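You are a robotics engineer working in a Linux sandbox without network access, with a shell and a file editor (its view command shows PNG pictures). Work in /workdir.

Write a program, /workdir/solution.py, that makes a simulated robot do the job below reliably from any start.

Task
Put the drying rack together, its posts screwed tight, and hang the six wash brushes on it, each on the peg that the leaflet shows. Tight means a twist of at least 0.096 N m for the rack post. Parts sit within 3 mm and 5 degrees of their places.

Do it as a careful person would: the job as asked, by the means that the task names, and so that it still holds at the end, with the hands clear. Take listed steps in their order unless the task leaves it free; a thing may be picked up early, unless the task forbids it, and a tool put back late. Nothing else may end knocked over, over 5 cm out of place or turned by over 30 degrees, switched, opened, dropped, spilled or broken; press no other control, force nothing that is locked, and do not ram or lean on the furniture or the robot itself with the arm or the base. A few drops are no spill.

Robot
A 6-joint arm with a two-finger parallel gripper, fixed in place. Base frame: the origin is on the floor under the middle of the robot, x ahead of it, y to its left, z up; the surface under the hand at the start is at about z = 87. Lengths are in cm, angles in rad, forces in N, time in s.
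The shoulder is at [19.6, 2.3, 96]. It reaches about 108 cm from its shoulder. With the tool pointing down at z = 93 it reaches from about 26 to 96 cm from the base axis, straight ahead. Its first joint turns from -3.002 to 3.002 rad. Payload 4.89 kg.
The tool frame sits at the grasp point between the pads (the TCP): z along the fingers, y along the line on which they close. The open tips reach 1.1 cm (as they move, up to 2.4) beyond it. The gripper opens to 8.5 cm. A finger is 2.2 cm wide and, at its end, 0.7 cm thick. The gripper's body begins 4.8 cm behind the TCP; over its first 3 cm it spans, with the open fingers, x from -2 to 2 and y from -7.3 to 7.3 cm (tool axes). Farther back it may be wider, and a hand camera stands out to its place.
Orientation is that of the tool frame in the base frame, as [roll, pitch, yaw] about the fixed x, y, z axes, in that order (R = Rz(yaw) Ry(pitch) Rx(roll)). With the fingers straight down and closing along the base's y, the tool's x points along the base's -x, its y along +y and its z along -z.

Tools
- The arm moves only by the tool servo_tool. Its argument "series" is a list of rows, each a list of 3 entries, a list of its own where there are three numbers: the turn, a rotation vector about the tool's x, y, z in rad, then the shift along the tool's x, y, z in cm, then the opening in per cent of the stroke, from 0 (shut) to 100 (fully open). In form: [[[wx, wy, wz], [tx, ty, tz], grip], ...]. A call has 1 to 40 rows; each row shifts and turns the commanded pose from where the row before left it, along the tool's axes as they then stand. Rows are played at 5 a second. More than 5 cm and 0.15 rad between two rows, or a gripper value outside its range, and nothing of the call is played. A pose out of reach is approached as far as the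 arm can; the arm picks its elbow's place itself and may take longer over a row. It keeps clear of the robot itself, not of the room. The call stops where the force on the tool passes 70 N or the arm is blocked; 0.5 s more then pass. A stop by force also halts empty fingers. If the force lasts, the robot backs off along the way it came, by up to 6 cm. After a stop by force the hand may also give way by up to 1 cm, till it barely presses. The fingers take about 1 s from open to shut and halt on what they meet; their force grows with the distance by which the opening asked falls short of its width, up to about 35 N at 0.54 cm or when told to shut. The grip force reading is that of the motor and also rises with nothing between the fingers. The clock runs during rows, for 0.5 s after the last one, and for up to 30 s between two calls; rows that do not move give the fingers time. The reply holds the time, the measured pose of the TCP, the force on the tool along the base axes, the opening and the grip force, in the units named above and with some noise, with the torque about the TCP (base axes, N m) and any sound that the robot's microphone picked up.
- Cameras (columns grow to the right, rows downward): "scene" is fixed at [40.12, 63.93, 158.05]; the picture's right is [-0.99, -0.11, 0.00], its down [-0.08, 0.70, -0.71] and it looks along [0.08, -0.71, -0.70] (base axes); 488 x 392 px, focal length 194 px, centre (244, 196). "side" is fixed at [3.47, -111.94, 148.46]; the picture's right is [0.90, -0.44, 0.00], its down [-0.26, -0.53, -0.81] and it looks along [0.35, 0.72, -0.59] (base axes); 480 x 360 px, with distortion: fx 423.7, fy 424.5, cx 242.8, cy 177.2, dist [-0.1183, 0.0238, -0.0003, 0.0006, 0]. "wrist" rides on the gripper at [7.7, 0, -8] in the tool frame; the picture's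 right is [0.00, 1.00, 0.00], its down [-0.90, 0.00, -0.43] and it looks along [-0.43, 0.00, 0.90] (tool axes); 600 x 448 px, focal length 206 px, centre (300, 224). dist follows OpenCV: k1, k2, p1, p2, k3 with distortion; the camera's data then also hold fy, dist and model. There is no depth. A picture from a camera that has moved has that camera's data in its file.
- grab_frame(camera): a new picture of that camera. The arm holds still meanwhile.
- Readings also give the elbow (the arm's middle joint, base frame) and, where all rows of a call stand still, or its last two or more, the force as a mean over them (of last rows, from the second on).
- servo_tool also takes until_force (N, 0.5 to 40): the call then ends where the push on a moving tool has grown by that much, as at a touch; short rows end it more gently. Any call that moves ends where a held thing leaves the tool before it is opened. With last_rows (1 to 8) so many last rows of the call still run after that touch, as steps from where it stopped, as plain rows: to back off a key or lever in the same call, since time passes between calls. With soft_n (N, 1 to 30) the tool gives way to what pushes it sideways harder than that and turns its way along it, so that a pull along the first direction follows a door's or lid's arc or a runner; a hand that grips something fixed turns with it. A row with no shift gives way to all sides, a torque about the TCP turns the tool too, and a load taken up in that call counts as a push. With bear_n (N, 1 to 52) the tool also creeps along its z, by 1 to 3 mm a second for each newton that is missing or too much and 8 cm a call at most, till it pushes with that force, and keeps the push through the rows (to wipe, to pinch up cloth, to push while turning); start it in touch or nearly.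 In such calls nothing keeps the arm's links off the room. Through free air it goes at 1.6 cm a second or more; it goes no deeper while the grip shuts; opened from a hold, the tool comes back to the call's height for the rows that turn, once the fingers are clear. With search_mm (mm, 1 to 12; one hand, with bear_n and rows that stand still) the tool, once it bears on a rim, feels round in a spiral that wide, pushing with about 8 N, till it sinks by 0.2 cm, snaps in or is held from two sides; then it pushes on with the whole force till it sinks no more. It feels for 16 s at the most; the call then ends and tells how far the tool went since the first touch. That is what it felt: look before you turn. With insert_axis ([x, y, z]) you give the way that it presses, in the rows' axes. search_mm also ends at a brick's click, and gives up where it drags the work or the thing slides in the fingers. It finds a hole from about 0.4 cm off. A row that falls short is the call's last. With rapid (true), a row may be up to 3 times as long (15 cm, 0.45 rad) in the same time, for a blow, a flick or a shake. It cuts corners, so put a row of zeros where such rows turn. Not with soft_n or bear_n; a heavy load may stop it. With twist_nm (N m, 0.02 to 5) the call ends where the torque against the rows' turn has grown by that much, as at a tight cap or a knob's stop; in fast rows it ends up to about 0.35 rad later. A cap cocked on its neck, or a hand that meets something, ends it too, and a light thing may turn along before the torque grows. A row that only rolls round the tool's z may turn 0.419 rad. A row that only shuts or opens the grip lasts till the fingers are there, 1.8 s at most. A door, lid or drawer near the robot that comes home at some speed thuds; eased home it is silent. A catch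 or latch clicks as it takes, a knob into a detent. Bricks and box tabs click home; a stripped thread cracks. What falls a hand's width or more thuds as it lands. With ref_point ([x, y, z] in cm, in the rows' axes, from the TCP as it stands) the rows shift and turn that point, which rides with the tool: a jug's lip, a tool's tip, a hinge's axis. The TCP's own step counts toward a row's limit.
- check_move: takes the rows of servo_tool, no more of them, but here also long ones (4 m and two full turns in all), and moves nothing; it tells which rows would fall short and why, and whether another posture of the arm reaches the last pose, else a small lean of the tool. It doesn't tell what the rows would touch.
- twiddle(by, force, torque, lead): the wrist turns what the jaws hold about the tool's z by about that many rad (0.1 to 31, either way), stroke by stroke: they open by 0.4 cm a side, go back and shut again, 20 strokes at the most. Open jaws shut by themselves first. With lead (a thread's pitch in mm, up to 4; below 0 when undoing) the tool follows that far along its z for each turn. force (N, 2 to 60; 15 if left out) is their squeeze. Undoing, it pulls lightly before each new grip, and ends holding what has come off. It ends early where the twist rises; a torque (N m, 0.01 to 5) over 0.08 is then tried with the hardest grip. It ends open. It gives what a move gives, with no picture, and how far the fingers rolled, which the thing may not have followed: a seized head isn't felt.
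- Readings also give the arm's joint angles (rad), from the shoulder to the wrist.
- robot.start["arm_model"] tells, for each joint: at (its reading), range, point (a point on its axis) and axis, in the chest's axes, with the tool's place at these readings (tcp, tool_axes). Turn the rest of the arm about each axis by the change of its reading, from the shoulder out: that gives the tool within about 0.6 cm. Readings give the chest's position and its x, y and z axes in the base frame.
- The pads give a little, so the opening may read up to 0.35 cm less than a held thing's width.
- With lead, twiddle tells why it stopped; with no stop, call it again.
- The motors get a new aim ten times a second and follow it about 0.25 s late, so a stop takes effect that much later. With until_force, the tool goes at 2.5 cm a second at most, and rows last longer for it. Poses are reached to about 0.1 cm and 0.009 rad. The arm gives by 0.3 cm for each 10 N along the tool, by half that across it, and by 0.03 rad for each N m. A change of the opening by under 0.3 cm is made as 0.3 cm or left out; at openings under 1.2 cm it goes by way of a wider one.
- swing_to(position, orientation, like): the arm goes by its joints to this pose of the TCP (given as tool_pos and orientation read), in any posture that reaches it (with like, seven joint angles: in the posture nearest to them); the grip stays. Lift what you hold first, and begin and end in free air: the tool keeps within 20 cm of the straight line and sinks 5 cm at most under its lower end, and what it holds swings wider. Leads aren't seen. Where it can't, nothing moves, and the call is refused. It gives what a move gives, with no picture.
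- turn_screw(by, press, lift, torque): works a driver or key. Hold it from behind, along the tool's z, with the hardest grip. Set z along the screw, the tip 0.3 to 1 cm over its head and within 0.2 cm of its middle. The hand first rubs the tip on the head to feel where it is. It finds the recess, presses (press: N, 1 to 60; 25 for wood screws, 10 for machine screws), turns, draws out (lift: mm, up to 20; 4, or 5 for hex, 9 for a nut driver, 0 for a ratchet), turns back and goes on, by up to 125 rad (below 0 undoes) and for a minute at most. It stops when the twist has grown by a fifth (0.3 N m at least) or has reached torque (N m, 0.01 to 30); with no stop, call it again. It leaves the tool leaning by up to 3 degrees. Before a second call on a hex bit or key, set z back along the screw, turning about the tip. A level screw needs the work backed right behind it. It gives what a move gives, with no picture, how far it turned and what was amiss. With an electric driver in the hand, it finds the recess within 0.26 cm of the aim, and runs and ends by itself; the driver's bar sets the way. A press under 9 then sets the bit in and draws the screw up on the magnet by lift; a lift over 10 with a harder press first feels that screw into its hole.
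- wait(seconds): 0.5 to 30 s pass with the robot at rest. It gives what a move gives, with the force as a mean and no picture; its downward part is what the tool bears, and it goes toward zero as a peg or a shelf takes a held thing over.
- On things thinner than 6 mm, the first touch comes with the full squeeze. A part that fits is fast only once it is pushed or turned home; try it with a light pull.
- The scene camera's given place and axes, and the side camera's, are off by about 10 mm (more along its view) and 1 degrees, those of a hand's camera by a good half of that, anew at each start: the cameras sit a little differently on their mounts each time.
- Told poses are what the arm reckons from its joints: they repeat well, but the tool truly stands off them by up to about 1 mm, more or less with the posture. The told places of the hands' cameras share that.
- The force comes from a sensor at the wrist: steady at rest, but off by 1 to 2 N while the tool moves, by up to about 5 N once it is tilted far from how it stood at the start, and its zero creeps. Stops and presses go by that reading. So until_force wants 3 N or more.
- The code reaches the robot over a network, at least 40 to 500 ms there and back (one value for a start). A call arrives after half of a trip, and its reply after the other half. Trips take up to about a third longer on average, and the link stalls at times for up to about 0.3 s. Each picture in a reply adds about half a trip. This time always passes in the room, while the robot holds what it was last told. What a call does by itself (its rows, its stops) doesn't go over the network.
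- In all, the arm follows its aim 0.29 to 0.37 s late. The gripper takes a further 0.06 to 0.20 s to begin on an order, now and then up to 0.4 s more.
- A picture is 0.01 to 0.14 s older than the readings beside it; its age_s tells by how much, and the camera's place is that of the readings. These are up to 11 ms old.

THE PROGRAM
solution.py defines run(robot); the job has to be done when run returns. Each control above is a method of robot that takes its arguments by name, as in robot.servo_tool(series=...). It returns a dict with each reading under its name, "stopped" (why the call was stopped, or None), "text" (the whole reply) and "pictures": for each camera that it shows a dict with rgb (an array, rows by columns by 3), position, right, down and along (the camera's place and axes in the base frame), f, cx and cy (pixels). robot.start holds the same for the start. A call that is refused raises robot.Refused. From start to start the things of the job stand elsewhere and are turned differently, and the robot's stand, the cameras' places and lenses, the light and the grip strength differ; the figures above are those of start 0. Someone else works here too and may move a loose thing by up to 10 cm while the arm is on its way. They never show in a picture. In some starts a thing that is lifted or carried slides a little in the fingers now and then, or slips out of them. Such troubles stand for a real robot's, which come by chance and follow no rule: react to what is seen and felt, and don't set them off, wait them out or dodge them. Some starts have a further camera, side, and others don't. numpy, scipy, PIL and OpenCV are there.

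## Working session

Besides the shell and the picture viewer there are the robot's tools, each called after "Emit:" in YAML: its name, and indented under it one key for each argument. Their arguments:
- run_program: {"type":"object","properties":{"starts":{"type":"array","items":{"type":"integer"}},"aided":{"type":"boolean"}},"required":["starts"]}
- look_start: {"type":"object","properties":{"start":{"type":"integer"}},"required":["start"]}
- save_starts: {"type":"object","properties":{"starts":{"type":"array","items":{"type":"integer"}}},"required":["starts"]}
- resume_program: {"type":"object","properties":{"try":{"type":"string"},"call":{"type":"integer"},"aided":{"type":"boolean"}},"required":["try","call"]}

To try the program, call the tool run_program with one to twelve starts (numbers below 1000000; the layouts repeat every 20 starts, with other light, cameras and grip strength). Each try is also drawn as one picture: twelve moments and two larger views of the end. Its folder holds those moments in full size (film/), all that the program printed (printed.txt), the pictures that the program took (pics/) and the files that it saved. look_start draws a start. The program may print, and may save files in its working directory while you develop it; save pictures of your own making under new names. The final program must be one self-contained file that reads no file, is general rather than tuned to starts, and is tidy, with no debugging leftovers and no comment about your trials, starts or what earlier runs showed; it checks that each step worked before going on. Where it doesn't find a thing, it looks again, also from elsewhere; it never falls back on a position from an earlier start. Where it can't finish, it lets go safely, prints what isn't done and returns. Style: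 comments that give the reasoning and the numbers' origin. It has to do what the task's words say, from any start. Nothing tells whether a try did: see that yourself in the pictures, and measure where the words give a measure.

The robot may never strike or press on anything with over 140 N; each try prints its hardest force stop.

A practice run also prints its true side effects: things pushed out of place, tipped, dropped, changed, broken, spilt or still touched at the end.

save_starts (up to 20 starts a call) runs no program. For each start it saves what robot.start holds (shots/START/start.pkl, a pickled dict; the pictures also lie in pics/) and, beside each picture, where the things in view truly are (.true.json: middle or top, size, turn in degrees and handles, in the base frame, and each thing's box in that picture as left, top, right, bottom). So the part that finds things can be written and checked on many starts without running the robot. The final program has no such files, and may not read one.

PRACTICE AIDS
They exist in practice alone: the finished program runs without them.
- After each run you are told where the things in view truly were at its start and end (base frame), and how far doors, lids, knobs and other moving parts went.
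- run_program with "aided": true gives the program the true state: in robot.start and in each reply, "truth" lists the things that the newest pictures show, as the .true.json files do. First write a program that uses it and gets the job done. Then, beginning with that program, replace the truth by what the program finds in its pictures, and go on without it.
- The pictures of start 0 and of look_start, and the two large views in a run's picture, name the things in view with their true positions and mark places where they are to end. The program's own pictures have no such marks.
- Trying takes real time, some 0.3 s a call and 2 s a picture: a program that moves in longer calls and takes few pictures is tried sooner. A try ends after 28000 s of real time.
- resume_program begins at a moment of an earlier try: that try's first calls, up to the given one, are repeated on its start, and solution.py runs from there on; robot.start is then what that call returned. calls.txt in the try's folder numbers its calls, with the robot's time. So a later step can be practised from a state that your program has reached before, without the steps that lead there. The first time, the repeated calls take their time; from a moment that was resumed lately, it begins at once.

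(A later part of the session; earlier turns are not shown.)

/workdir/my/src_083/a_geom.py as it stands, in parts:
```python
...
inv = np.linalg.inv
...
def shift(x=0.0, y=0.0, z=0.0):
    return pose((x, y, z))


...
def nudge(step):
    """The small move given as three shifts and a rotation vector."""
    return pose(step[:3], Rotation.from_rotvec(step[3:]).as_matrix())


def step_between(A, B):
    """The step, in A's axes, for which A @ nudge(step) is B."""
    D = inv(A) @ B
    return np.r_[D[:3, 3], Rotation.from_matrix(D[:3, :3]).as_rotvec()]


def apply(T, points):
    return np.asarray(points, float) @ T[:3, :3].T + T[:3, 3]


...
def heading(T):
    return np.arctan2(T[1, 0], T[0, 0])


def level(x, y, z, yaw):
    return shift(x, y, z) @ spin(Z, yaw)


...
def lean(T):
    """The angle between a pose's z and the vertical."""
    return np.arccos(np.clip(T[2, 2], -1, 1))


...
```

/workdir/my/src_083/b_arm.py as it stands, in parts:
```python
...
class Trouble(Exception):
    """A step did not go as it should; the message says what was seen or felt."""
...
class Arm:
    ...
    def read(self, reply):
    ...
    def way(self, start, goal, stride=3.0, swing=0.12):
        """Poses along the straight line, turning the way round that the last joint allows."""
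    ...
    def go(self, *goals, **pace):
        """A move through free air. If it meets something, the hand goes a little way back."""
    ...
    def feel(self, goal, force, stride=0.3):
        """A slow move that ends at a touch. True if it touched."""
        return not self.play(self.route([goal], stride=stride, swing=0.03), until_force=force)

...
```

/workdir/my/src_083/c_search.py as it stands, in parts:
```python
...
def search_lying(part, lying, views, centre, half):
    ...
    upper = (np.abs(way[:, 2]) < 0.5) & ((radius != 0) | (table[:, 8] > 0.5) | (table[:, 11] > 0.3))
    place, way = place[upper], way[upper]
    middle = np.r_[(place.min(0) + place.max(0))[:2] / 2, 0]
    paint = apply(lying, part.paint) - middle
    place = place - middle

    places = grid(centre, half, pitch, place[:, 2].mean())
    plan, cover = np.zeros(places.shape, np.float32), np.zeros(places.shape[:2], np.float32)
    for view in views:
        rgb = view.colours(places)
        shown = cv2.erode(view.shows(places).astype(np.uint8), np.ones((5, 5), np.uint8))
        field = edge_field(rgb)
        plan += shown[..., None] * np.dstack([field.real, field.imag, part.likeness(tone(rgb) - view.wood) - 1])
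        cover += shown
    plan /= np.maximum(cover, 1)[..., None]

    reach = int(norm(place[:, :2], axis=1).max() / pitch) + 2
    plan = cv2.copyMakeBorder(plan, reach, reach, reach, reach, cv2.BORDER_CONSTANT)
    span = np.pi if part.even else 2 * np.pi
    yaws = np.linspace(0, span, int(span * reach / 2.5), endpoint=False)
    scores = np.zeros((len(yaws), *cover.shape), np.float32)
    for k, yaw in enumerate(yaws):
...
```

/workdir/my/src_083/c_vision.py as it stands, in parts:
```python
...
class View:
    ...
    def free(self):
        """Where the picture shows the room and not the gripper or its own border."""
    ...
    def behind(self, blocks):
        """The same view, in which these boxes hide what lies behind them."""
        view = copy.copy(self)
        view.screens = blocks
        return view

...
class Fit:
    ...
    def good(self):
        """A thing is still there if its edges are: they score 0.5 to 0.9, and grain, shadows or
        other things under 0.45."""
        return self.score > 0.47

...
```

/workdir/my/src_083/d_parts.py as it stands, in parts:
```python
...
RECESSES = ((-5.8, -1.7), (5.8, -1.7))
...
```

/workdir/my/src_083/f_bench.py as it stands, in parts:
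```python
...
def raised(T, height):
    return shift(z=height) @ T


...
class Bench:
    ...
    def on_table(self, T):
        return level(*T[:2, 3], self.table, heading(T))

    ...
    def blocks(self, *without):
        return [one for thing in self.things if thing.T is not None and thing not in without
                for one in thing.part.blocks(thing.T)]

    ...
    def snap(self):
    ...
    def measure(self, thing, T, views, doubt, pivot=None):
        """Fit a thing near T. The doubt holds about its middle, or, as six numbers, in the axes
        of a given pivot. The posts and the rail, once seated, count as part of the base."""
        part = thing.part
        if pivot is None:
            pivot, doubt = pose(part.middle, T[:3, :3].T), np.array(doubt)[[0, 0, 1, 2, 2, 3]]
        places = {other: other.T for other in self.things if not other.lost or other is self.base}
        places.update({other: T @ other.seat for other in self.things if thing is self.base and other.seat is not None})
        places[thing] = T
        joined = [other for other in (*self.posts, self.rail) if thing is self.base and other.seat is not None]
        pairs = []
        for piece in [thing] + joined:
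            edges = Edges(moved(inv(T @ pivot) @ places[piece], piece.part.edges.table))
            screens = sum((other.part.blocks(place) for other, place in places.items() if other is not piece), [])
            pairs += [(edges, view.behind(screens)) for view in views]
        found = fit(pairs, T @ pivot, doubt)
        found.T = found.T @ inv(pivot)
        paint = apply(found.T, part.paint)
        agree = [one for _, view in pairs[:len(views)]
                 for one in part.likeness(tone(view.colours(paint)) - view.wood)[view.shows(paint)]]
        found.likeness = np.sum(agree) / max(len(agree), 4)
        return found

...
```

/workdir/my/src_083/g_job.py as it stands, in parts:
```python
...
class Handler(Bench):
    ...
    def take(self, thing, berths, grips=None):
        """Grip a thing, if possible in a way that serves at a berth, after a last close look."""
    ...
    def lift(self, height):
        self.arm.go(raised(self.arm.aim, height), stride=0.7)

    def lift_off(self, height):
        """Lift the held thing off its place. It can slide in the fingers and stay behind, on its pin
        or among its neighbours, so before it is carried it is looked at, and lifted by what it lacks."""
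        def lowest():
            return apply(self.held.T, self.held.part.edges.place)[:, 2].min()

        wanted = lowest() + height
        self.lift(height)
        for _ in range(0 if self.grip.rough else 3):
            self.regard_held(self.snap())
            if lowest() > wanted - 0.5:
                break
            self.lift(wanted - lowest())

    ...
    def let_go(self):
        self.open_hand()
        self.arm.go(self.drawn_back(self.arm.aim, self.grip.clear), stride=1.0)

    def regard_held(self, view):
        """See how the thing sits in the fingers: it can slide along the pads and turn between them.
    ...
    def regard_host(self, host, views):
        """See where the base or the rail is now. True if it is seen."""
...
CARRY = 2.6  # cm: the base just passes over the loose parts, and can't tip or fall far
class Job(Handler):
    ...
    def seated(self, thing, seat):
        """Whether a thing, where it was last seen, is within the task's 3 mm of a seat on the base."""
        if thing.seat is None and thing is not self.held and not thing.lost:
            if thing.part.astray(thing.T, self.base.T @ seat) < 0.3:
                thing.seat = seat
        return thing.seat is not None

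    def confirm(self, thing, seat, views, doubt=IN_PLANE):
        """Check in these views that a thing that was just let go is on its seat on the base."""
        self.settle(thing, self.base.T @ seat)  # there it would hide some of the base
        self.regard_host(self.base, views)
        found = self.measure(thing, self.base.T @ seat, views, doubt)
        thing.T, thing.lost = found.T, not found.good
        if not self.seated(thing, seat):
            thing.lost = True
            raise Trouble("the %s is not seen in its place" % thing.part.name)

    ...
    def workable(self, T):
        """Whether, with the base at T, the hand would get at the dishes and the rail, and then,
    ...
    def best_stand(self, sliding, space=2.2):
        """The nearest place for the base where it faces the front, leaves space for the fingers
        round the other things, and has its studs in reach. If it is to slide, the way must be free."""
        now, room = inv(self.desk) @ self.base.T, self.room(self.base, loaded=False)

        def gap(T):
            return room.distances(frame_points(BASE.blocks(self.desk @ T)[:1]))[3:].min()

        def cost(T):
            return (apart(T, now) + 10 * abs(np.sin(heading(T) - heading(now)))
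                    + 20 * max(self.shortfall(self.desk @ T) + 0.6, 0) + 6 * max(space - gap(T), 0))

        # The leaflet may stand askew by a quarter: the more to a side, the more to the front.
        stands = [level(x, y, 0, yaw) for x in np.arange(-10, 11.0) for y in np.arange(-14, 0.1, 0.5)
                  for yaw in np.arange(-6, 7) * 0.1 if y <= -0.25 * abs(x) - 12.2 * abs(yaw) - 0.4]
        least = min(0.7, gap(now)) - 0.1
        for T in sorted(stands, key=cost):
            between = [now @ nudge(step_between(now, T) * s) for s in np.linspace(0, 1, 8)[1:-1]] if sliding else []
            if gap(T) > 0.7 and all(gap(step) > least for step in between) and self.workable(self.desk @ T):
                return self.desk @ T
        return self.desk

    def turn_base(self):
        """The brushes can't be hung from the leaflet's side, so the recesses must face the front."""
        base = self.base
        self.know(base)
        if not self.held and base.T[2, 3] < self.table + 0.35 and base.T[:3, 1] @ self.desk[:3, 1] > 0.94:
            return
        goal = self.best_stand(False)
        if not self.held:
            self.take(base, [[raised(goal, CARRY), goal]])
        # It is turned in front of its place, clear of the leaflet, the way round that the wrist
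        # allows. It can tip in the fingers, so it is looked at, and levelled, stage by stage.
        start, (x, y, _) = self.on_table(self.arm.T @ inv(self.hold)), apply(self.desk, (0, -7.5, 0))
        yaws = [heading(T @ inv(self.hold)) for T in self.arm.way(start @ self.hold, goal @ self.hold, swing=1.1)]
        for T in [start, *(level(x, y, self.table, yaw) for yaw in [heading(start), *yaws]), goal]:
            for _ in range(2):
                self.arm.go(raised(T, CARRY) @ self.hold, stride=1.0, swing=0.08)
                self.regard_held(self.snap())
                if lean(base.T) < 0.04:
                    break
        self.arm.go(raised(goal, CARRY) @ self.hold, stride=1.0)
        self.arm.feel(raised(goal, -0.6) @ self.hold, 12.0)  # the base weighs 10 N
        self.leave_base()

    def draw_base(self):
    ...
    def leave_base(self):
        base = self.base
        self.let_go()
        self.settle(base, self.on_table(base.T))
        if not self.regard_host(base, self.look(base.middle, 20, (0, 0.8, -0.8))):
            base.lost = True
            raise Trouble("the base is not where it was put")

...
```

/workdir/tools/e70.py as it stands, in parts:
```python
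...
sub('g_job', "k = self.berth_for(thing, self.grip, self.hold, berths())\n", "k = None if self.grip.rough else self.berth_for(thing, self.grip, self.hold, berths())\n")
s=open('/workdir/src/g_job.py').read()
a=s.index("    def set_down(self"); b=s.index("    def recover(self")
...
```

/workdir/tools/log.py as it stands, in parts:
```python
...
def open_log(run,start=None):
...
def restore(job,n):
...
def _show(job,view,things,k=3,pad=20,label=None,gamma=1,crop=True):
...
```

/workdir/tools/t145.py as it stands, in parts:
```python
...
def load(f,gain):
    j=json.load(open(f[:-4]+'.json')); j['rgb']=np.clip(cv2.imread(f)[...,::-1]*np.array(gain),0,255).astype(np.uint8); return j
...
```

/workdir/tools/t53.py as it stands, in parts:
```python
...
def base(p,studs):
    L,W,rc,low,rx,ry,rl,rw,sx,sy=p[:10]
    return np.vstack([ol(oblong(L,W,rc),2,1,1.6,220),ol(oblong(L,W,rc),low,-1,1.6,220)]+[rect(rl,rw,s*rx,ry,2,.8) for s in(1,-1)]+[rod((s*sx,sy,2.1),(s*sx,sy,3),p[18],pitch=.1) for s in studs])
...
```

```bash
cd /workdir; sed -n 260,401p src/c_vision.py; cat src/e_room.py
```

```text
        self.half = int(np.ceil(reach / PROFILE_STEP)) + 2
        offsets = np.arange(-self.half, self.half + 1) * PROFILE_STEP
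        line = self.uv[:, None] + offsets[None, :, None] * self.normal[:, None]
        colour = sum(view.sample(line + k * along[:, None]) for k in (-1, 0, 1)) / 3
        change = gaussian_filter1d(colour, 1.2, axis=1, order=1, mode="nearest") / PROFILE_STEP
        # Shadows change brightness alone, so a change of hue counts for more.
        grey = change.mean(2, keepdims=True)
        self.slope = norm(grey + 2.0 * (change - grey), axis=2) / np.sqrt(3)
        light = gaussian_filter1d(colour.mean(2), 5.0, axis=1, mode="nearest")
        contrast = self.slope / (light + 25.0)
        usable = view.sample(line, view.free()) > 0
        self.strength = usable * contrast ** 2 / (contrast ** 2 + 0.03 ** 2)
        self.peak = np.zeros_like(usable)
        self.peak[:, 1:-1] = ((self.slope[:, 1:-1] >= self.slope[:, :-2])
                              & (self.slope[:, 1:-1] > self.slope[:, 2:]))

    def nearest(self, spread):
        """For each point the offset in pixels of the likeliest edge, and that edge's strength."""
        offsets = np.arange(-self.half, self.half + 1) * PROFILE_STEP
        merit = self.peak * self.strength * np.sqrt(self.slope) * np.exp(-0.5 * (offsets / spread) ** 2)
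        best = np.clip(merit.argmax(1), 1, len(offsets) - 2)
        rows = np.arange(self.count)
        before, at, after = (self.slope[rows, best + k] for k in (-1, 0, 1))
        fine = np.clip(0.5 * (before - after) / np.minimum(before - 2 * at + after, -1e-6), -1, 1)
        return offsets[best] + fine * PROFILE_STEP, self.strength[rows, best] * self.peak[rows, best]

    def merit(self, steps, blur):
        """How much edge the points would lie on after each of these steps of the part."""
        ridge = maximum_filter1d(self.peak * self.strength, 1 + 2 * int(blur / PROFILE_STEP / 2), axis=1)
        ridge = gaussian_filter1d(ridge, max(blur / PROFILE_STEP / 2, 1.0), axis=1)
        index = np.rint(steps @ self.by_part.T / PROFILE_STEP).astype(int) + self.half
        return ridge[np.arange(self.count), np.clip(index, 0, 2 * self.half)].sum(1)


def traces(pairs, T, reach):
    found = (Trace(edges, T, view, reach) for edges, view in pairs)
    return [trace for trace in found if trace.count]


def weights(offset, strength, spread):
    return strength / (1 + (offset / (0.5 * spread)) ** 2) ** 2


class Fit:
    """A part's pose, the share of its edges that is found there, and how many points were in view and found."""

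    def __init__(self, T, support=0.0, count=0, hits=0.0):
        self.T, self.support, self.count, self.hits = T, support, count, hits
        self.sureness = np.zeros((6, 6))  # the inverse covariance of a step from T
        self.likeness = 1.0  # how well the colour agrees

    @property
    def score(self):
        return self.support * min(self.count / 60, 1)

    @property
    def good(self):
        """A thing is still there if its edges are: they score 0.5 to 0.9, and grain, shadows or
        other things under 0.45."""
        return self.score > 0.47

    @property
    def merit(self):
        """In a search the colour counts as well."""
        return self.score * min(self.likeness / 0.55, 1)


def fit(pairs, T, doubt):
    """Fit a part to pairs of edges and a view. `doubt` is how far off T may be, in each of its six freedoms."""
    doubt = np.asarray(doubt, float)
    start, random = T, np.random.default_rng(0)
    # A random search, narrowing round its best tries, gets past the neighbouring edges that
    # would trap a descent.
    for scale in (1.0, 0.3):
        probe = traces(pairs, T, 1.0)
        if not probe:
            return Fit(start)
        swing = np.percentile(np.concatenate([norm(t.by_part * doubt, axis=1) for t in probe]), 80) * scale
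        if swing < 0.5:
            break
        found, steps = traces(pairs, T, min(2 * swing + 2, 60)), np.zeros((1, 6))
        for width in (1.0, 0.4, 0.2, 0.1):
            tries = np.repeat(steps, 1200 // len(steps), axis=0)
            steps = np.vstack([steps, tries + random.uniform(-1, 1, tries.shape) * doubt * scale * width])
            steps = np.clip(steps, -1.2 * doubt * scale, 1.2 * doubt * scale)
            merit = sum(t.merit(steps, 0.25 * swing * width) for t in found)
            steps = steps[np.argsort(1.5 * ((steps / np.maximum(doubt, 1e-6)) ** 2).sum(1) - merit)[:40]]
        T = T @ nudge(steps[0])
    for spread in (1.5, 1.0, 1.0, 0.7, 0.7):
        stiff = np.diag(1 / np.maximum(doubt, 1e-5) ** 2)
        normal, right = stiff.copy(), -stiff @ step_between(start, T)
        for trace in traces(pairs, T, 3.0):
            offset, strength = trace.nearest(spread)
            w = weights(offset, strength, spread) / 0.5 ** 2
            normal += trace.by_part.T @ (trace.by_part * w[:, None])
            right += trace.by_part.T @ (w * offset)
        T = T @ nudge(np.linalg.solve(normal, right))
    found = rate(pairs, T)
    found.sureness = normal - stiff
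    return found


def rate(pairs, T):
    """A long part that has moved along itself still matches its long edges. So the share of all
    edges that are found is averaged with that of the edges across the worst direction."""
    found = traces(pairs, T, 3.0)
    if not found:
        return Fit(T)
    offset, strength = (np.concatenate(column) for column in zip(*(trace.nearest(0.7) for trace in found)))
    hit = strength * np.exp(-0.5 * (offset / 0.6) ** 2)
    across, few = unit(np.vstack([trace.by_part[:, :3] for trace in found])), 4 * np.eye(3)
    worst = eigh(across.T * hit @ across + few * hit.mean(), across.T @ across + few)[0][0]
    return Fit(T, (hit.mean() + worst) / 2, len(hit), hit.sum())


def calibrate(lens, T, sightings, height_doubt=10.0):
    """Find the camera's true place on the hand from sightings, pairs of a view and a fit, of a
    thing that lies level near T. With the right mount they all tell of the same pose.

    Returns that pose and the number of sightings that agree with it.
    """
    # The arm's own errors, 0.04 cm and 0.002 rad, bound what one view can tell.
    floor = np.diag(np.repeat([0.04, 0.002], 3) ** 2)
    roots = [np.linalg.cholesky(inv(inv(found.sureness + 1e-3 * np.eye(6)) + floor)).T for _, found in sightings]
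    seen = [(view.hand, inv(view.camera) @ found.T, root) for (view, found), root in zip(sightings, roots)]

    def placed(p):
        return shift(*p[6:9]) @ T @ spin(Z, p[9])

    def misfit(p):
        mount = lens.mount @ nudge(p[:6])
        # The told place is good to about 0.8 cm and 0.012 rad.
        told = np.r_[step_between(lens.told, mount) / np.repeat([0.8, 0.012], 3), p[8] / height_doubt]
        return np.concatenate([told] + [root @ step_between(sighted, inv(hand @ mount) @ placed(p))
                                        for hand, sighted, root in seen])

    p = least_squares(misfit, np.zeros(10), x_scale="jac").x
    p = least_squares(misfit, p, x_scale="jac", loss="cauchy", f_scale=2.0).x
    agreeing = int((norm(misfit(p)[7:].reshape(-1, 6), axis=1) < 6).sum())
    lens.mount = lens.mount @ nudge(p[:6])
    return placed(p), agreeing


# ---------------------------------------------------------------------------------------------
# Keeping clear: the arm is a set of spheres, what stands about is a set of boxes.
# ---------------------------------------------------------------------------------------------
# The robot's own camera mast and its head, triangulated in pictures of the scene camera. The
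# mast is 4 cm thick, and the arm refuses to come within 1.5 cm of it.
MAST = [block((-13.2, -20.4, 80), (-6.2, -13.4, 160)), block((-11, -21, 151), (3, -7, 162))]
PAST_MAST = -1.78  # rad: with the first joint over this, the elbow passes beside the mast


def hand_spheres(width):
    """Rows of x, y, z and radius, in the tool's axes: fingers, links, body and camera."""
    half, tip = width / 2, tip_reach(width)
    finger = [(x, half + 0.4, tip - back, 0.42) for x in (-0.75, 0, 0.75) for back in (0.38, 1.2)]
    finger += [(x, half + 0.65, tip - 1.45, 0.6) for x in (-0.4, 0.4)]  # the rib on its back
    finger += [(0, half + 1.0, tip - 2.6, 1.2), (0, half + 1.5, tip - 4.5, 1.8),
               (0, half / 2 + 3.0, -4.6, 2.2), (0, 4.3, -7.0, 2.5)]
    body = [(0, 0, -7.6, 3.0), (0, 0, -11.0, 4.2), (0, 0, -15.0, 4.2), (0, 0, -19.0, 4.5),
            (8.3, 0, -9.3, 2.9), (5.0, 0, -11.5, 2.2)]
    return np.vstack([finger, np.multiply(finger, (1, -1, 1, 1)), body])


def frame_points(blocks):
    """Spheres of no size over the boxes' edges and faces: they stand for a part that moves."""
    points = np.vstack([apply(middle, box(*[np.linspace(-h, h, 2 + int(2 * h / 1.7)) for h in half]))
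                        for middle, half in blocks])
    return np.c_[points, np.zeros(len(points))]


class Room:
    """Gaps between the arm, with what it holds, and a set of boxes, the first being the table."""

    MARGINS = (1.2, 0.55)  # cm, wished for and least: rows cut corners, and places are known only so well

    def __init__(self, arm, blocks, load=None, width=None):
        self.arm = arm
        self.reserve = 0.0  # rad that the joints keep in hand, beyond the least
        blocks = blocks + MAST
        self.into = np.array([inv(middle) for middle, _ in blocks])
        self.half = np.array([half for _, half in blocks])
        self.hand = hand_spheres(arm.width if width is None else width)
        if load is not None:
            self.hand = np.vstack([self.hand, load])

    def distances(self, spheres):
        """The gap from each box to the nearest of these spheres."""
        out = np.abs(spheres[:, :3] @ self.into[:, :3, :3].transpose(0, 2, 1)
                     + self.into[:, None, :3, 3]) - self.half[:, None]
        return (norm(np.maximum(out, 0), axis=2) + np.minimum(out.max(2), 0) - spheres[:, 3]).min(1)

    def grounded(self, T, z):
        """The pose moved up or down till the lowest point of the hand and its load is at height z."""
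        return shift(z=z - (apply(T, self.hand[:, :3])[:, 2] - self.hand[:, 3]).min()) @ T

    def gaps(self, T):
        """The gap to each box and the joint angles; None for a pose that the arm can't take, or
        only with its elbow or its wrist all but straight."""
        q = self.arm.chain.joints(T)
        if q is None or min(self.arm.chain.spare(q) - 0.03, q[2] - 0.28, abs(np.sin(q[4])) - 0.15) < self.reserve:
            return None, None
        hand = np.c_[apply(T, self.hand[:, :3]), self.hand[:, 3]]
        return self.distances(np.vstack([hand, self.arm.chain.spheres(T, q)])), q

    def gap(self, *poses):
        """The least gap at these poses; far below zero if one of them is out of reach. The table
        is known to within 0.1 cm, so any gap to it counts as ample."""
        least = np.inf
        for T in poses:
            gaps = self.gaps(T)[0]
            if gaps is None or gaps[0] < 0:
                return -100.0
            least = min(least, gaps[1:].min())
        return least

    def passes(self, start, goal, least):
        last = self.arm.chain.joints(start)
        for T in self.arm.way(start, goal, stride=1.2, swing=0.08):
            gaps, q = self.gaps(T)
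            if gaps is None or (gaps < least).any() or (last is not None and np.abs(q - last).max() > 0.5):
                return False
            last = q
        return True

    def path(self, start, goal, heights, stations):
        """The shortest clear way: straight, or backing off, rising and passing by a station."""
        here, there = self.gaps(start)[0], self.gaps(goal)[0]
        if there is None or there.min() < -0.1:
            return None
        # The hand may leave, or come to, a box that is nearer than the margin, but no nearer.
        nearest = there if here is None else np.minimum(here, there)
        nearest[-len(MAST):] = np.minimum(nearest[-len(MAST):], 0.15)  # its boxes include a margin

        def raised(T, z):
            return pose((T[0, 3], T[1, 3], max(T[2, 3], z)), T[:3, :3])

        ways = []
        for z, back, fore in itertools.product([0, *heights], (0, 6), (0, 6)):
            leave, come = start @ shift(z=-back), goal @ shift(z=-fore)
            a, b = raised(leave, z), raised(come, z)
            middles = [[], [pose(a[:3, 3], b[:3, :3])], [pose(b[:3, 3], a[:3, :3])]]
            for x, y in stations:
                spot = (x, y, max(a[2, 3], b[2, 3]))
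                middles.append([pose(spot, a[:3, :3]), pose(spot, b[:3, :3])])
            ways += [[start, leave, a, *middle, b, come, goal] for middle in middles]
        ways = [[start] + [b for a, b in zip(way, way[1:]) if not np.allclose(a, b)] for way in ways]
        ways.sort(key=lambda way: sum(apart(a, b) + 2.0 for a, b in zip(way, way[1:])))
        known = {}

        def clear(a, b, margin):
            key = a.tobytes(), b.tobytes(), margin
            if key not in known:
                known[key] = self.passes(a, b, np.minimum(nearest, margin) - 0.15)
            return known[key]

        return next((way[1:] or [goal] for margin in self.MARGINS for way in ways
                     if all(clear(a, b, margin) for a, b in zip(way, way[1:]))), None)


def hand_turn(side, tilt=0.0):
    """Fingers down with the camera toward the heading `side`, then tipped toward the camera."""
    return spin(Z, side) @ spin(Y, -tilt) @ DOWN


def gaze(mount, target, turn, distance):
    """The tool's pose that shows the target 15 degrees over the picture's middle, off the fingers."""
    sight = apply(mount, distance * np.array([0, -np.sin(0.26), np.cos(0.26)]))
    return pose(np.asarray(target) - turn[:3, :3] @ sight, turn[:3, :3])
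```

```bash
cd /workdir; for d in runs/*; do s=${d##*start}; l=$((s%20)); if [ $l = 5 -o $l = 11 -o $l = 16 -o $l = 19 ]; then r=${d#runs/}; r=${r%%_*}; if [ $((10#$r)) -ge 30 ]; then echo "$d L$l: $(grep -a '^turn the base:' $d/printed.txt | sed 's/turn the base: //' | cut -c1-40 | uniq -c | tr '\n' ';' | tr -s ' ') | slips: $(grep -ac '^[a-z ]*: it slipped' $d/printed.txt)"; fi; fi; done
```

```text
runs/039_start311 L11:  | slips: 0
runs/040_start316 L16:  | slips: 1
runs/040_start319 L19:  | slips: 0
runs/041_start325 L5:  2 it slipped out of the fingers; | slips: 2
runs/041_start336 L16:  | slips: 2
runs/049_start331 L11:  | slips: 0
runs/051_start331 L11:  | slips: 0
runs/053_start339 L19:  | slips: 0
runs/056_start345 L5:  | slips: 0
runs/056_start351 L11:  | slips: 0
runs/056_start356 L16:  | slips: 0
runs/057_start359 L19:  10 there is no room to lay the base down; | slips: 2
runs/058_start359 L19:  | slips: 0
runs/059_start359 L19:  | slips: 0
runs/060_start359 L19:  | slips: 0
runs/061_start365 L5:  | slips: 0
runs/061_start371 L11:  | slips: 0
runs/061_start376 L16:  | slips: 0
runs/063_start379 L19:  | slips: 0
runs/063_start399 L19:  | slips: 0
runs/064_start399 L19:  3 there is no room to lay the base down; | slips: 0
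runs/065_start385 L5:  | slips: 0
runs/065_start391 L11:  | slips: 0
runs/065_start396 L16:  | slips: 0
runs/065_start405 L5:  | slips: 0
runs/065_start411 L11:  | slips: 0
runs/065_start416 L16:  | slips: 0
runs/065_start419 L19:  | slips: 0
runs/065_start439 L19:  | slips: 0
runs/066_start411 L11:  | slips: 0
runs/067_start445 L5:  | slips: 0
runs/067_start451 L11:  | slips: 0
runs/069_start456 L16:  3 there is no room to lay the base down; | slips: 0
runs/069_start459 L19:  1 it slipped out of the fingers; | slips: 2
runs/076_start456 L16:  | slips: 0
runs/076_start459 L19:  | slips: 0
runs/078_start459 L19:  | slips: 0
runs/079_start456 L16:  | slips: 0
runs/080_start456 L16:  | slips: 0
runs/081_start465 L5:  | slips: 0
runs/081_start471 L11:  | slips: 1
runs/082_start476 L16:  1 it slipped out of the fingers; | slips: 2
runs/082_start479 L19:  | slips: 1
runs/082_start485 L5:  1 it slipped out of the fingers; | slips: 2
runs/083_start491 L11:  1 it slipped out of the fingers; 4 the base is not where it was put; 2 it slipped out of the fingers; 2 the fingers met something 1.5 cm before ; 1 the fingers met something 1.6 cm before ; 3 the fingers met something 1.5 cm before ; 1 the fingers met something 1.6 cm before ; 3 the fingers met something 1.5 cm before ; 1 the fingers met something 1.6 cm before ; 1 the fingers met something 1.5 cm before ; 1 the fingers met something 1.6 cm before ; 7 the fingers met something 1.5 cm before ; | slips: 4
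runs/083_start496 L16:  | slips: 0
runs/084_start491 L11:  | slips: 2
```

```bash
cd /workdir; python3 - <<'P'
import glob,pickle,numpy as np
from scipy.spatial.transform import Rotation as R
for f in sorted(glob.glob('runs/*/log.pkl')):
    s=int(f.split('start')[1].split('/')[0]); r=int(f.split('/')[1][:3])
    if s%20 not in (5,11,16,19) or r<15: continue
    try: G=pickle.load(open(f,'rb'))
    except Exception as e: continue
    out=[]
    for g in G:
        if g.get('held')==0 and g.get('grip') is not None:
            d=np.linalg.inv(g['grip']['T'])@g['hold']; out.append('%.2f'%R.from_matrix(d[:3,:3]).magnitude())
        elif out and out[-1]!='|': out.append('|')
    if out: print(f.split('/')[1],' '.join(out))
P
cat tools/t101.py | head -40
```

```text
023_start16 0.01 0.01 0.01 0.00 0.00 0.01 |
023_start25 0.00 0.00 0.00 0.00 0.01 0.01 |
023_start5 0.00 0.00 0.00 0.00 0.01 0.01 |
024_start305 0.00 0.01 0.05 | 0.00 0.00 0.01 0.00 0.01 0.01 |
039_start311 0.01 0.01 0.01 0.02 0.03 0.04 |
040_start316 0.00 0.01 0.05 0.08 0.12 0.13 0.15 |
040_start319 0.00 0.00 0.00 0.00 0.00 0.01 |
051_start331 0.00 0.00 0.00 0.00 0.00 0.00 |
058_start359 0.00 0.00 0.00 0.01 0.01 0.02 |
064_start399 0.00 0.00 0.00 0.02 0.02 0.02 | 0.00 0.01 0.01 0.01 0.01 0.01 |
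066_start411 0.01 0.01 0.01 0.01 0.01 0.01 |
076_start456 0.01 0.01 0.03 0.06 0.07 0.09 |
076_start459 0.00 0.00 0.00 0.00 0.00 0.01 |
084_start491 0.00 0.01 0.01 0.02 0.03 0.04 0.46 |
from log import *
import json,re
from PIL import Image
np.set_printoptions(precision=3,suppress=True,linewidth=200)
def pic(run,n):
    f=glob.glob('/workdir/runs/%s*/pics/%03d_wrist.png'%(run,n))[0]
    j=json.load(open(f[:-4]+'.json')); j['rgb']=np.array(Image.open(f).convert('RGB')); return j
def job_for(start):
    job=Job(Fake(pickle.load(open('/workdir/shots/%d/start.pkl'%(start%20),'rb'))))
    job.lens=Lens(inv(job.arm.T)@told_camera(job.robot.start['pictures']['wrist'])); return job
def view_for(job,p): return View(p,told_camera(p)@inv(job.lens.told),8.5,job.lens)
if __name__=='__main__':
  for run,start,n,c in (('065_start411',411,5,(78.8,-24.4)),('065_start387',387,10,(49.3,-67.3))):
    job=job_for(start); view=view_for(job,pic(run,n))
    f=job.sight_base(view,np.r_[c,87],20); T=job.on_table(f.T)
    print(run,'merit',round(f.merit,2),f.T[:3,3],np.degrees(heading(T)).round(),'wood',view.wood)
    patch = box(np.linspace(-12, 12, 25), np.linspace(-20, -7, 14), (0,))
    for D in (T,T@spin(Z,np.pi)):
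        pl=apply(D,patch); t=tone(view.colours(pl))[view.shows(pl)]
        print('  desk yaw',np.degrees(heading(D)).round(),'n',len(t),'woodiness',np.sum(norm((t-view.wood)[:,1:],axis=1)<.07)/max(len(t),20),'median tone',np.median(t,0),'foot in desk',apply(inv(D),job.arm.chain.foot))
```

```bash
cd /workdir; grep -l "log.pkl" tools/*.py | tail -8; sed -n 1,60p tools/t96.py
```

```text
tools/t121.py
tools/t45.py
tools/t49.py
tools/t53.py
tools/t82.py
tools/t84.py
tools/t88.py
tools/t89.py
import sys,numpy as np
sys.path.insert(0,'/workdir/my')
import final_056 as S
np.set_printoptions(precision=2,suppress=True,linewidth=200)
# base; dishes; rail; six brushes; posts  (x y z yaw)
R={
345:"43.0 -64.2 88.6 -99;42.3 -58.3 89.1 -99;40.4 -69.7 89.1 -99;43.9 -64.4 106.6 -99;44.0 -54.8 99.6 -99;43.5 -58.6 99.8 -100;43.1 -62.3 100.0 -99;42.3 -66.1 100.2 -99;41.8 -69.7 100.4 -99;41.0 -73.6 100.6 -99;46.7 -57.1 98.4 0;44.3 -72.1 98.4 0",
346:"54.8 -57.5 88.6 -92;53.3 -51.7 89.1 -92;53.0 -63.2 89.1 -92;55.7 -57.5 106.6 -92;54.8 -48.0 99.6 -94;54.9 -51.7 99.8 -91;54.6 -55.5 100.0 -93;54.4 -59.4 100.2 -92;54.4 -63.1 100.4 -92;54.2 -66.9 100.6 -91;57.6 -50.0 98.4 0;57.1 -65.2 98.4 0",
347:"45.3 -64.3 88.6 -92;43.7 -58.5 89.1 -92;43.3 -70.0 89.1 -92;46.2 -64.4 106.6 -92;45.1 -54.9 99.6 -94;44.8 -58.6 99.8 -89;45.0 -62.5 100.0 -90;44.6 -66.2 100.2 -92;44.7 -70.0 100.4 -91;44.3 -73.9 100.6 -93;48.0 -56.8 98.4 0;47.5 -72.0 98.4 0",
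348:"49.9 -53.6 88.6 -90;48.3 -47.9 89.1 -90;48.2 -59.5 89.1 -90;50.8 -53.6 106.6 -90;49.5 -44.2 99.6 -90;49.5 -47.9 99.8 -90;49.6 -51.7 100.0 -90;49.5 -55.6 100.2 -90;49.5 -59.3 100.4 -90;49.2 -63.2 100.6 -91;52.5 -46.1 98.4 0;52.4 -61.3 98.4 0",
349:"35.3 -63.2 88.6 -134;38.2 -57.9 89.1 -134;30.1 -66.2 89.1 -134;36.0 -63.8 106.6 -134;41.6 -56.1 99.6 -133;39.0 -58.9 99.8 -135;36.3 -61.5 100.0 -134;33.8 -64.4 100.2 -135;31.1 -67.1 100.4 -134;28.3 -69.8 100.6 -134;42.4 -59.5 98.4 0;31.8 -70.4 98.4 0",
350:"78.5 -29.6 88.6 -93;77.2 -23.7 89.1 -93;76.6 -35.3 89.1 87;79.5 -29.7 106.6 -93;78.7 -20.1 99.6 -93;78.5 -23.9 99.8 -93;78.3 -27.6 100.0 -93;78.3 -31.6 100.2 -93;78.0 -35.2 100.4 -93;77.7 -39.2 100.6 -93;81.4 -22.2 98.4 0;80.7 -37.3 98.4 0",
351:"78.3 -24.4 88.6 -83;75.9 -18.9 89.1 -83;77.4 -30.4 89.1 -83;79.2 -24.3 106.6 -83;76.7 -15.0 99.6 -82;77.3 -18.8 99.8 -83;77.6 -22.6 100.0 -83;78.1 -26.4 100.2 -83;78.7 -30.2 100.4 -83;79.1 -33.9 100.6 -82;79.8 -16.5 98.4 0;81.8 -31.6 98.4 0",
352:"38.0 -68.4 88.6 -137;41.2 -63.2 89.1 43;32.6 -71.1 89.1 -137;38.6 -69.1 106.6 -137;44.7 -61.6 99.6 -137;41.9 -64.3 99.8 -137;39.1 -66.8 100.0 -137;36.3 -69.4 100.2 -137;33.6 -72.1 100.4 -137;30.7 -74.6 100.6 -137;45.3 -65.0 98.4 0;34.2 -75.4 98.4 0",
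353:"47.8 -51.3 88.6 -91;46.2 -45.5 89.1 -91;46.0 -57.1 89.1 -91;48.7 -51.3 106.6 -91;47.4 -41.8 99.7 -91;47.4 -45.6 99.9 -91;47.3 -49.3 100.1 -91;47.2 -53.2 100.3 -91;47.3 -57.0 100.5 -91;47.0 -60.8 100.7 -91;50.4 -43.7 98.4 0;50.1 -58.9 98.4 0",
354:"46.1 -63.5 88.6 -85;43.9 -57.9 89.1 -85;45.0 -69.4 89.1 -85;47.0 -63.4 106.6 -85;44.7 -54.1 99.6 -84;45.3 -57.9 99.8 -85;45.7 -61.7 100.0 -85;46.0 -65.5 100.2 -85;46.4 -69.3 100.4 -85;46.5 -73.0 100.6 -85;48.0 -55.7 98.4 0;49.3 -70.9 98.4 0",
355:"43.5 -63.7 88.6 -77;40.5 -58.4 89.1 -77;43.1 -69.8 89.1 -77;44.3 -63.5 106.6 -77;40.9 -54.5 99.6 -77;41.9 -58.2 99.8 -77;42.6 -62.0 100.0 -77;43.5 -65.6 100.2 -77;44.4 -69.3 100.4 -77;45.1 -73.2 100.6 -77;44.2 -55.8 98.4 0;47.6 -70.6 98.4 0",
356:"47.4 -62.4 88.6 -83;44.9 -56.9 89.1 -83;46.4 -68.4 89.1 -83;48.3 -62.3 106.6 -83;45.7 -53.1 99.6 -82;46.2 -56.8 99.8 -83;46.8 -60.5 100.0 -83;47.2 -64.3 100.2 -82;48.0 -68.1 100.4 -83;47.9 -72.0 100.6 -83;48.9 -54.6 98.4 0;50.8 -69.6 98.4 0",
}
def report(R):
  for n,s in R.items():
    a=np.array([[float(x) for x in p.split()] for p in s.split(';')])
    B=S.level(a[0,0],a[0,1],87,np.radians(a[0,3])); B=B@S.pose(-S.BASE.middle*(1,1,0))
    want=[S.apply(T,S.DISH.middle) for T in S.DISH_SEATS]+[S.apply(S.RAIL_SEAT,S.RAIL.middle)]+[S.apply(S.RAIL_SEAT@T,b.middle) for T,b in zip(S.BRUSH_SEATS,S.BRUSHES)]+[S.apply(T,S.POST.middle) for T in S.POST_SEATS]
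    e=S.apply(S.inv(B),a[1:,:3])-np.array(want)
    print(n,'dish',np.linalg.norm(e[:2],axis=1),'rail',np.linalg.norm(e[2]).round(2),'posts',np.linalg.norm(e[9:],axis=1),'brush y',e[3:9,1],'z',e[3:9,2].mean().round(2),'max',np.linalg.norm(e[3:9],axis=1).max().round(2),'yaw',np.abs((a[1:10,3]-a[0,3]+90)%180-90).max())
if __name__=='__main__': report(R)
```

```bash
cd /workdir; cat tools/log.py; cat build.sh
```

```text
from dev import *
L=load('a_geom','b_arm','c_vision','c_search','d_parts','e_room','f_bench','g_job'); globals().update(L)
class Fake:
    def __init__(s,start): s.start=start
def open_log(run,start=None):
    import re
    run=glob.glob('/workdir/runs/%s*'%run)[0]
    G=pickle.load(open(run+'/log.pkl','rb'))
    n=int(re.search(r'start(\d+)',run).group(1))%20
    job=Job(Fake(pickle.load(open('/workdir/shots/%d/start.pkl'%n,'rb'))))
    job.lens=Lens(G[0]['told']); job.G=G
    if int(run.split('/')[-1][:3])<=18:
        D=shift(z=-.05)
        for g in G:
            g['desk']=D@g['desk']; st=[]
            for k,(T,lost,seat) in enumerate(g['state']):
                if T is not None and seat is None and k!=g['held']: T=D@T
                if seat is not None: seat=shift(z=-.05 if k>=6 else .05)@seat
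                st.append((T,lost,seat))
            g['state']=st
    return job
def view_of(job,n):
    g=job.G[n]
    v=View(dict(rgb=cv2.imdecode(g['jpg'],1),f=g['f'],cx=g['centre'][0]+.5,cy=g['centre'][1]+.5),g['hand'],g['width'],job.lens); v.n=n; v.truth=g['truth']
    return v
def restore(job,n):
    g=job.G[n]
    job.lens.mount=g['mount']; job.lens.doubt_px=g['doubt_px']; job.desk=g['desk']; job.fixtures=list(g['fixtures'])
    for t,(T,lost,seat) in zip(job.things,g['state']): t.T,t.lost,t.seat=T,lost,seat
    job.held=job.things[g['held']] if g['held'] is not None else None; job.hold=g['hold']
    if g['grip']:
        job.grip=Grip((0,0,0),1,1); vars(job.grip).update(g['grip'])
    job.arm.T=g['hand'].copy(); job.arm.aim=g['hand'].copy(); job.arm.width=g['width']
    return view_of(job,n)
def show(job,v,things,**k):
    return draw(L,v.behind([]),[],**k) if not things else _show(job,v,things,**k)
def _show(job,view,things,k=3,pad=20,label=None,gamma=1,crop=True):
    im=cv2.resize(np.clip(255*(view.rgb[:,:,::-1]/255)**gamma,0,255).astype(np.uint8),None,fx=k,fy=k,interpolation=cv2.INTER_CUBIC); allp=[]
    for th in things:
        th,T=th if isinstance(th,tuple) else (th,th.T)
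        v=view.behind(job.blocks(th,*[o for o in job.things if o.lost]))
        t=Trace(th.part.edges,T,v,3)
        if not t.count: continue
        o,s=t.nearest(0.7); allp.append(t.uv)
        for p,oo,ss in zip(t.uv,o,s):
            cv2.circle(im,tuple(np.rint(((p+0.5)*k-0.5)*8).astype(int)),7,(0,255,0) if abs(oo)<0.6 and ss>0.3 else (255,0,255),-1,cv2.LINE_AA,3)
    if crop and allp:
        p=np.vstack(allp); a=np.maximum(p.min(0)-pad,0).astype(int)*k; b=(p.max(0)+pad).astype(int)*k
        im=im[a[1]:b[1],a[0]:b[0]].copy()
    cv2.putText(im,label or 'v%d'%view.n,(5,18),0,.55,(0,255,255),2)
    return im
#!/bin/bash
cd /workdir; (for n in "$@"; do cat src/$n.py; done) > solution.py; python3 -c "import ast;ast.parse(open('solution.py').read())"
```

```bash
cd /workdir/tools; cat > t150.py <<'P'
from log import *
job=open_log('084_start491')
ims=[]
for n in (54,57,58):
    v=restore(job,n)
    job.base.lost=False
    ims.append(cv2.resize(_show(job,v,[job.base,*job.posts],k=2,crop=False),(900,672)))
cv2.imwrite('/workdir/my/x.png',np.hstack(ims[:2]))
P
sed -i 's/from log import \*/from log import *\nfrom log import _show/' t150.py; python3 t150.py
```

```text
(no output)
```

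View /workdir/my/x.png

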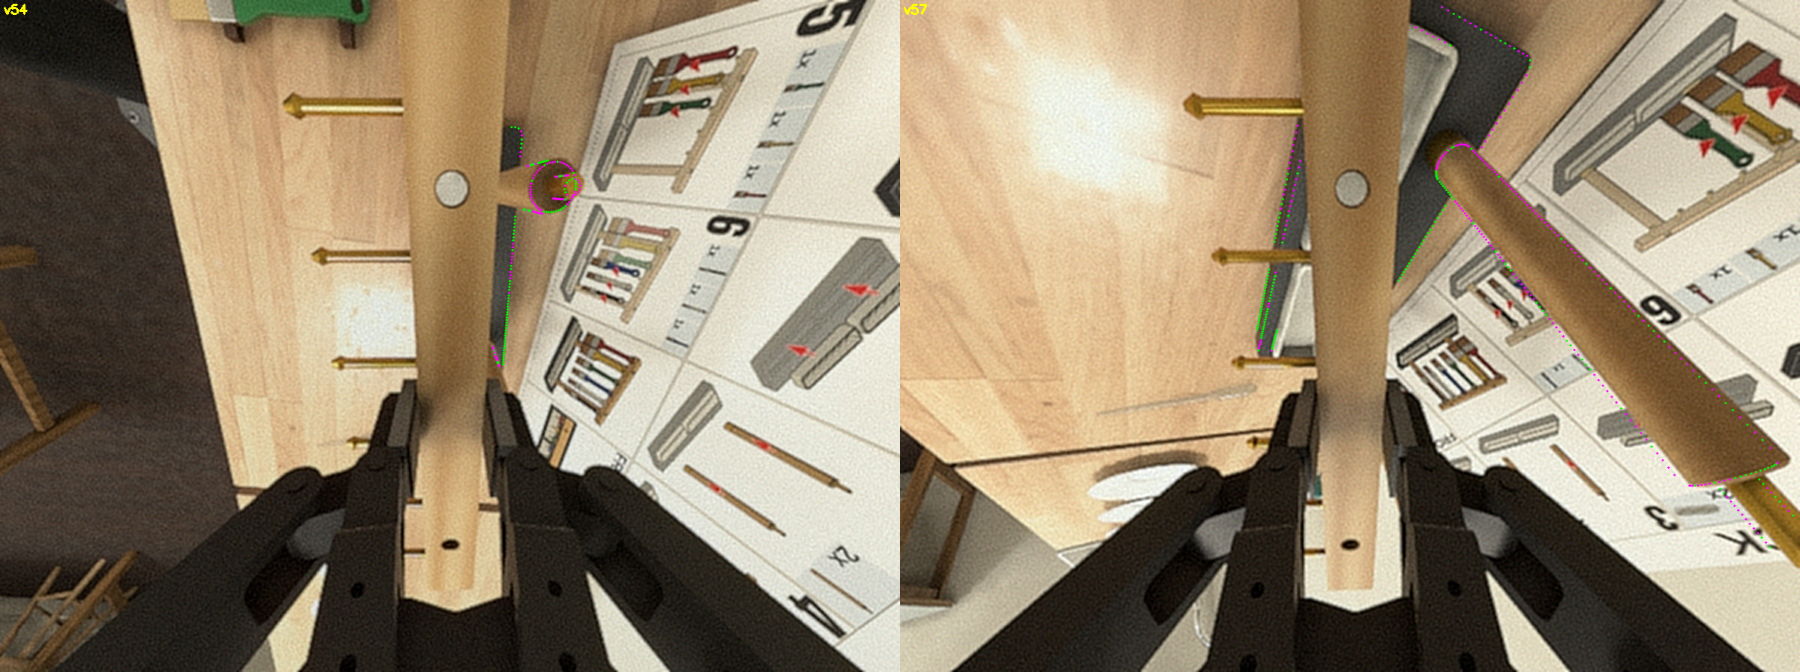

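```bash
cd /workdir; python3 - <<'P'
import re
def sub(path, old, new):
    s=open(path).read(); assert s.count(old)==1,(path,old,s.count(old)); open(path,'w').write(s.replace(old,new))

sub('src/f_bench.py','''            screens = sum((other.part.blocks(place) for other, place in places.items() if other is not piece), [])
            pairs += [(edges, view.behind(screens)) for view in views]
''','''            for view in views:
                if self.held not in (None, thing):  # what the hand holds goes along from view to view
                    places[self.held] = view.hand @ inv(self.hold)
                screens = sum((other.part.blocks(place) for other, place in places.items() if other is not piece), [])
                pairs.append((edges, view.behind(screens)))
''')

sub('src/g_job.py','''        wanted = lowest() + height
        self.lift(height)
''','''        wanted = lowest() + height
        if self.arm.feel(raised(self.arm.aim, height), 7.0, stride=0.5):  # only the base weighs that much
            self.arm.go(raised(self.held.T @ self.hold, 0.1), stride=0.5)
            self.let_go()
            self.base.lost = True
            raise Trouble("the base is in the way of lifting it")
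''')

sub('src/g_job.py','''        self.regard_host(self.base, views)
        found = self.measure(thing, self.base.T @ seat, views, doubt)
        thing.T, thing.lost = found.T, not found.good
        if not self.seated(thing, seat):
            thing.lost = True
''','''        stands = self.regard_host(self.base, views)
        found = self.measure(thing, self.base.T @ seat, views, doubt)
        thing.T, thing.lost = found.T, not found.good
        if not self.seated(thing, seat):
            thing.lost, self.base.lost = True, not stands
''')

sub('src/g_job.py','''        # The leaflet may stand askew by a quarter: the more to a side, the more to the front.
        stands = [level(x, y, 0, yaw) for x in np.arange(-10, 11.0) for y in np.arange(-14, 0.1, 0.5)
                  for yaw in np.arange(-6, 7) * 0.1 if y <= -0.25 * abs(x) - 12.2 * abs(yaw) - 0.4]
        least = min(0.7, gap(now)) - 0.1
        for T in sorted(stands, key=cost):
            between = [now @ nudge(step_between(now, T) * s) for s in np.linspace(0, 1, 8)[1:-1]] if sliding else []
            if gap(T) > 0.7 and all(gap(step) > least for step in between) and self.workable(self.desk @ T):
                return self.desk @ T
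        return self.desk
''','''        def free(T):
            between = [now @ nudge(step_between(now, T) * s) for s in np.linspace(0, 1, 8)[1:-1]] if sliding else []
            return gap(T) > 0.7 and all(gap(step) > min(0.7, gap(now)) - 0.1 for step in between)

        # Other people's things lie to the right. And the leaflet may stand askew by a quarter: so
        # the more to the left, the more to the front.
        stands = [level(x, y, 0, yaw) for x in np.arange(-10, 1.0) for y in np.arange(-14, 0.1, 0.5)
                  for yaw in np.arange(-6, 7) * 0.1 if y <= -0.25 * abs(x) - 12.2 * abs(yaw) - 0.4]
        stands = [self.desk @ T for T in sorted(filter(free, stands), key=cost)]
        return next(itertools.chain(filter(self.workable, stands), stands), self.desk)
''')

sub('src/g_job.py','''        if not self.held and base.T[2, 3] < self.table + 0.35 and base.T[:3, 1] @ self.desk[:3, 1] > 0.94:
            return
        goal = self.best_stand(False)
        if not self.held:
            self.take(base, [[raised(goal, CARRY), goal]])
        # It is turned in front of its place, clear of the leaflet, the way round that the wrist
        # allows. It can tip in the fingers, so it is looked at, and levelled, stage by stage.
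        start, (x, y, _) = self.on_table(self.arm.T @ inv(self.hold)), apply(self.desk, (0, -7.5, 0))
        yaws = [heading(T @ inv(self.hold)) for T in self.arm.way(start @ self.hold, goal @ self.hold, swing=1.1)]
        for T in [start, *(level(x, y, self.table, yaw) for yaw in [heading(start), *yaws]), goal]:
            for _ in range(2):
                self.arm.go(raised(T, CARRY) @ self.hold, stride=1.0, swing=0.08)
                self.regard_held(self.snap())
                if lean(base.T) < 0.04:
                    break
        self.arm.go(raised(goal, CARRY) @ self.hold, stride=1.0)
        self.arm.feel(raised(goal, -0.6) @ self.hold, 12.0)  # the base weighs 10 N
        self.leave_base()
''','''        flat, facing = base.T[2, 3] < self.table + 0.35, base.T[:3, 1] @ self.desk[:3, 1] > 0.94
        if (flat and facing and not self.held) or any(dish.seat is not None for dish in self.dishes):
            return
        for dish, (x, _) in zip(self.dishes, RECESSES):
            if dish.lost and not flat:  # then that is what it lies on
                dish.T = self.on_table(base.T) @ shift(x)
        goal = self.best_stand(False)
        if not self.held:
            self.take(base, [[raised(goal, CARRY), goal]])
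        # It is turned in front of its place, clear of the leaflet, the way round that the wrist allows.
        start = self.on_table(self.arm.T @ inv(self.hold))
        front = self.desk @ shift(y=-7.5) if not facing else start
        yaws = [heading(T @ inv(self.hold)) for T in self.arm.way(start @ self.hold, goal @ self.hold, 30, 0.6)]
        turned = [level(*front[:3, 3], yaw) for yaw in [heading(start), *yaws]]
        stages = [start, *self.arm.way(start, turned[0], 4), *turned[1:], *self.arm.way(turned[-1], goal, 4)]
        # It sags in the fingers by up to 0.04 rad a stage, which the next stage makes good. If it tips
        # by more, the pads have lost their hold, and its edge would sweep the dishes along.
        for T in stages:
            self.arm.go(raised(T, CARRY) @ self.hold, stride=1.0, swing=0.08)
            self.regard_held(self.snap())
            if lean(base.T) > 0.1:
                break
        else:
            self.arm.go(raised(goal, CARRY) @ self.hold, stride=1.0)
        self.arm.feel(raised(self.arm.aim, -CARRY - 0.6), 12.0)  # the base weighs 10 N
        self.leave_base()
        if T is not stages[-1]:
            raise Trouble("the base tipped in the fingers")
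''')
P
sed -n 1,95p src/a_geom.py
```

```text
"""Build the drying rack and hang its six brushes, by the wrist camera and by touch.

The steps are the leaflet's: the dishes into the base, the posts screwed tight, the rail onto the
posts, and the brushes onto its pegs. Each part is known by its edges and its colour, and is found
by fitting these to pictures; the first pictures, of the base, also tell where the camera truly
sits on the hand. Before a part goes in, one picture shows it in the fingers together with its
seat; another shows afterwards that it is there. A step that fails, as when a part slips or has
been moved, is begun again from what is then seen.
"""
import copy
import itertools

import cv2
import numpy as np
from scipy.linalg import eigh
from scipy.ndimage import gaussian_filter1d, gaussian_gradient_magnitude, maximum_filter, maximum_filter1d
from scipy.optimize import least_squares
from scipy.spatial.transform import Rotation

# ---------------------------------------------------------------------------------------------
# Poses: 4 x 4 matrices, cm and rad.
# ---------------------------------------------------------------------------------------------
X, Y, Z = np.eye(3)
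inv = np.linalg.inv
norm = np.linalg.norm


def pose(place=(0, 0, 0), turn=None):
    T = np.eye(4)
    T[:3, 3] = place
    if turn is not None:
        T[:3, :3] = turn
    return T


def shift(x=0.0, y=0.0, z=0.0):
    return pose((x, y, z))


def spin(axis, angle):
    return pose(turn=Rotation.from_rotvec(np.multiply(axis, angle)).as_matrix())


def nudge(step):
    """The small move given as three shifts and a rotation vector."""
    return pose(step[:3], Rotation.from_rotvec(step[3:]).as_matrix())


def step_between(A, B):
    """The step, in A's axes, for which A @ nudge(step) is B."""
    D = inv(A) @ B
    return np.r_[D[:3, 3], Rotation.from_matrix(D[:3, :3]).as_rotvec()]


def apply(T, points):
    return np.asarray(points, float) @ T[:3, :3].T + T[:3, 3]


def unit(v):
    return v / np.maximum(norm(v, axis=-1, keepdims=True), 1e-9)


def wrap(angle):
    return (angle + np.pi) % (2 * np.pi) - np.pi


def heading(T):
    return np.arctan2(T[1, 0], T[0, 0])


def level(x, y, z, yaw):
    return shift(x, y, z) @ spin(Z, yaw)


def bearing(v):
    return np.arctan2(v[1], v[0])


def apart(A, B):
    return norm(A[:3, 3] - B[:3, 3])


def lean(T):
    """The angle between a pose's z and the vertical."""
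    return np.arccos(np.clip(T[2, 2], -1, 1))


def block(low, high, T=np.eye(4)):
    """A box between two corners in T's axes, as its middle's pose and its half sizes."""
    low, high = np.array(low, float), np.array(high, float)
    return T @ pose((low + high) / 2), (high - low) / 2


# Fingers straight down, with the camera on the side of the x axis.
DOWN = spin(X, np.pi)
```

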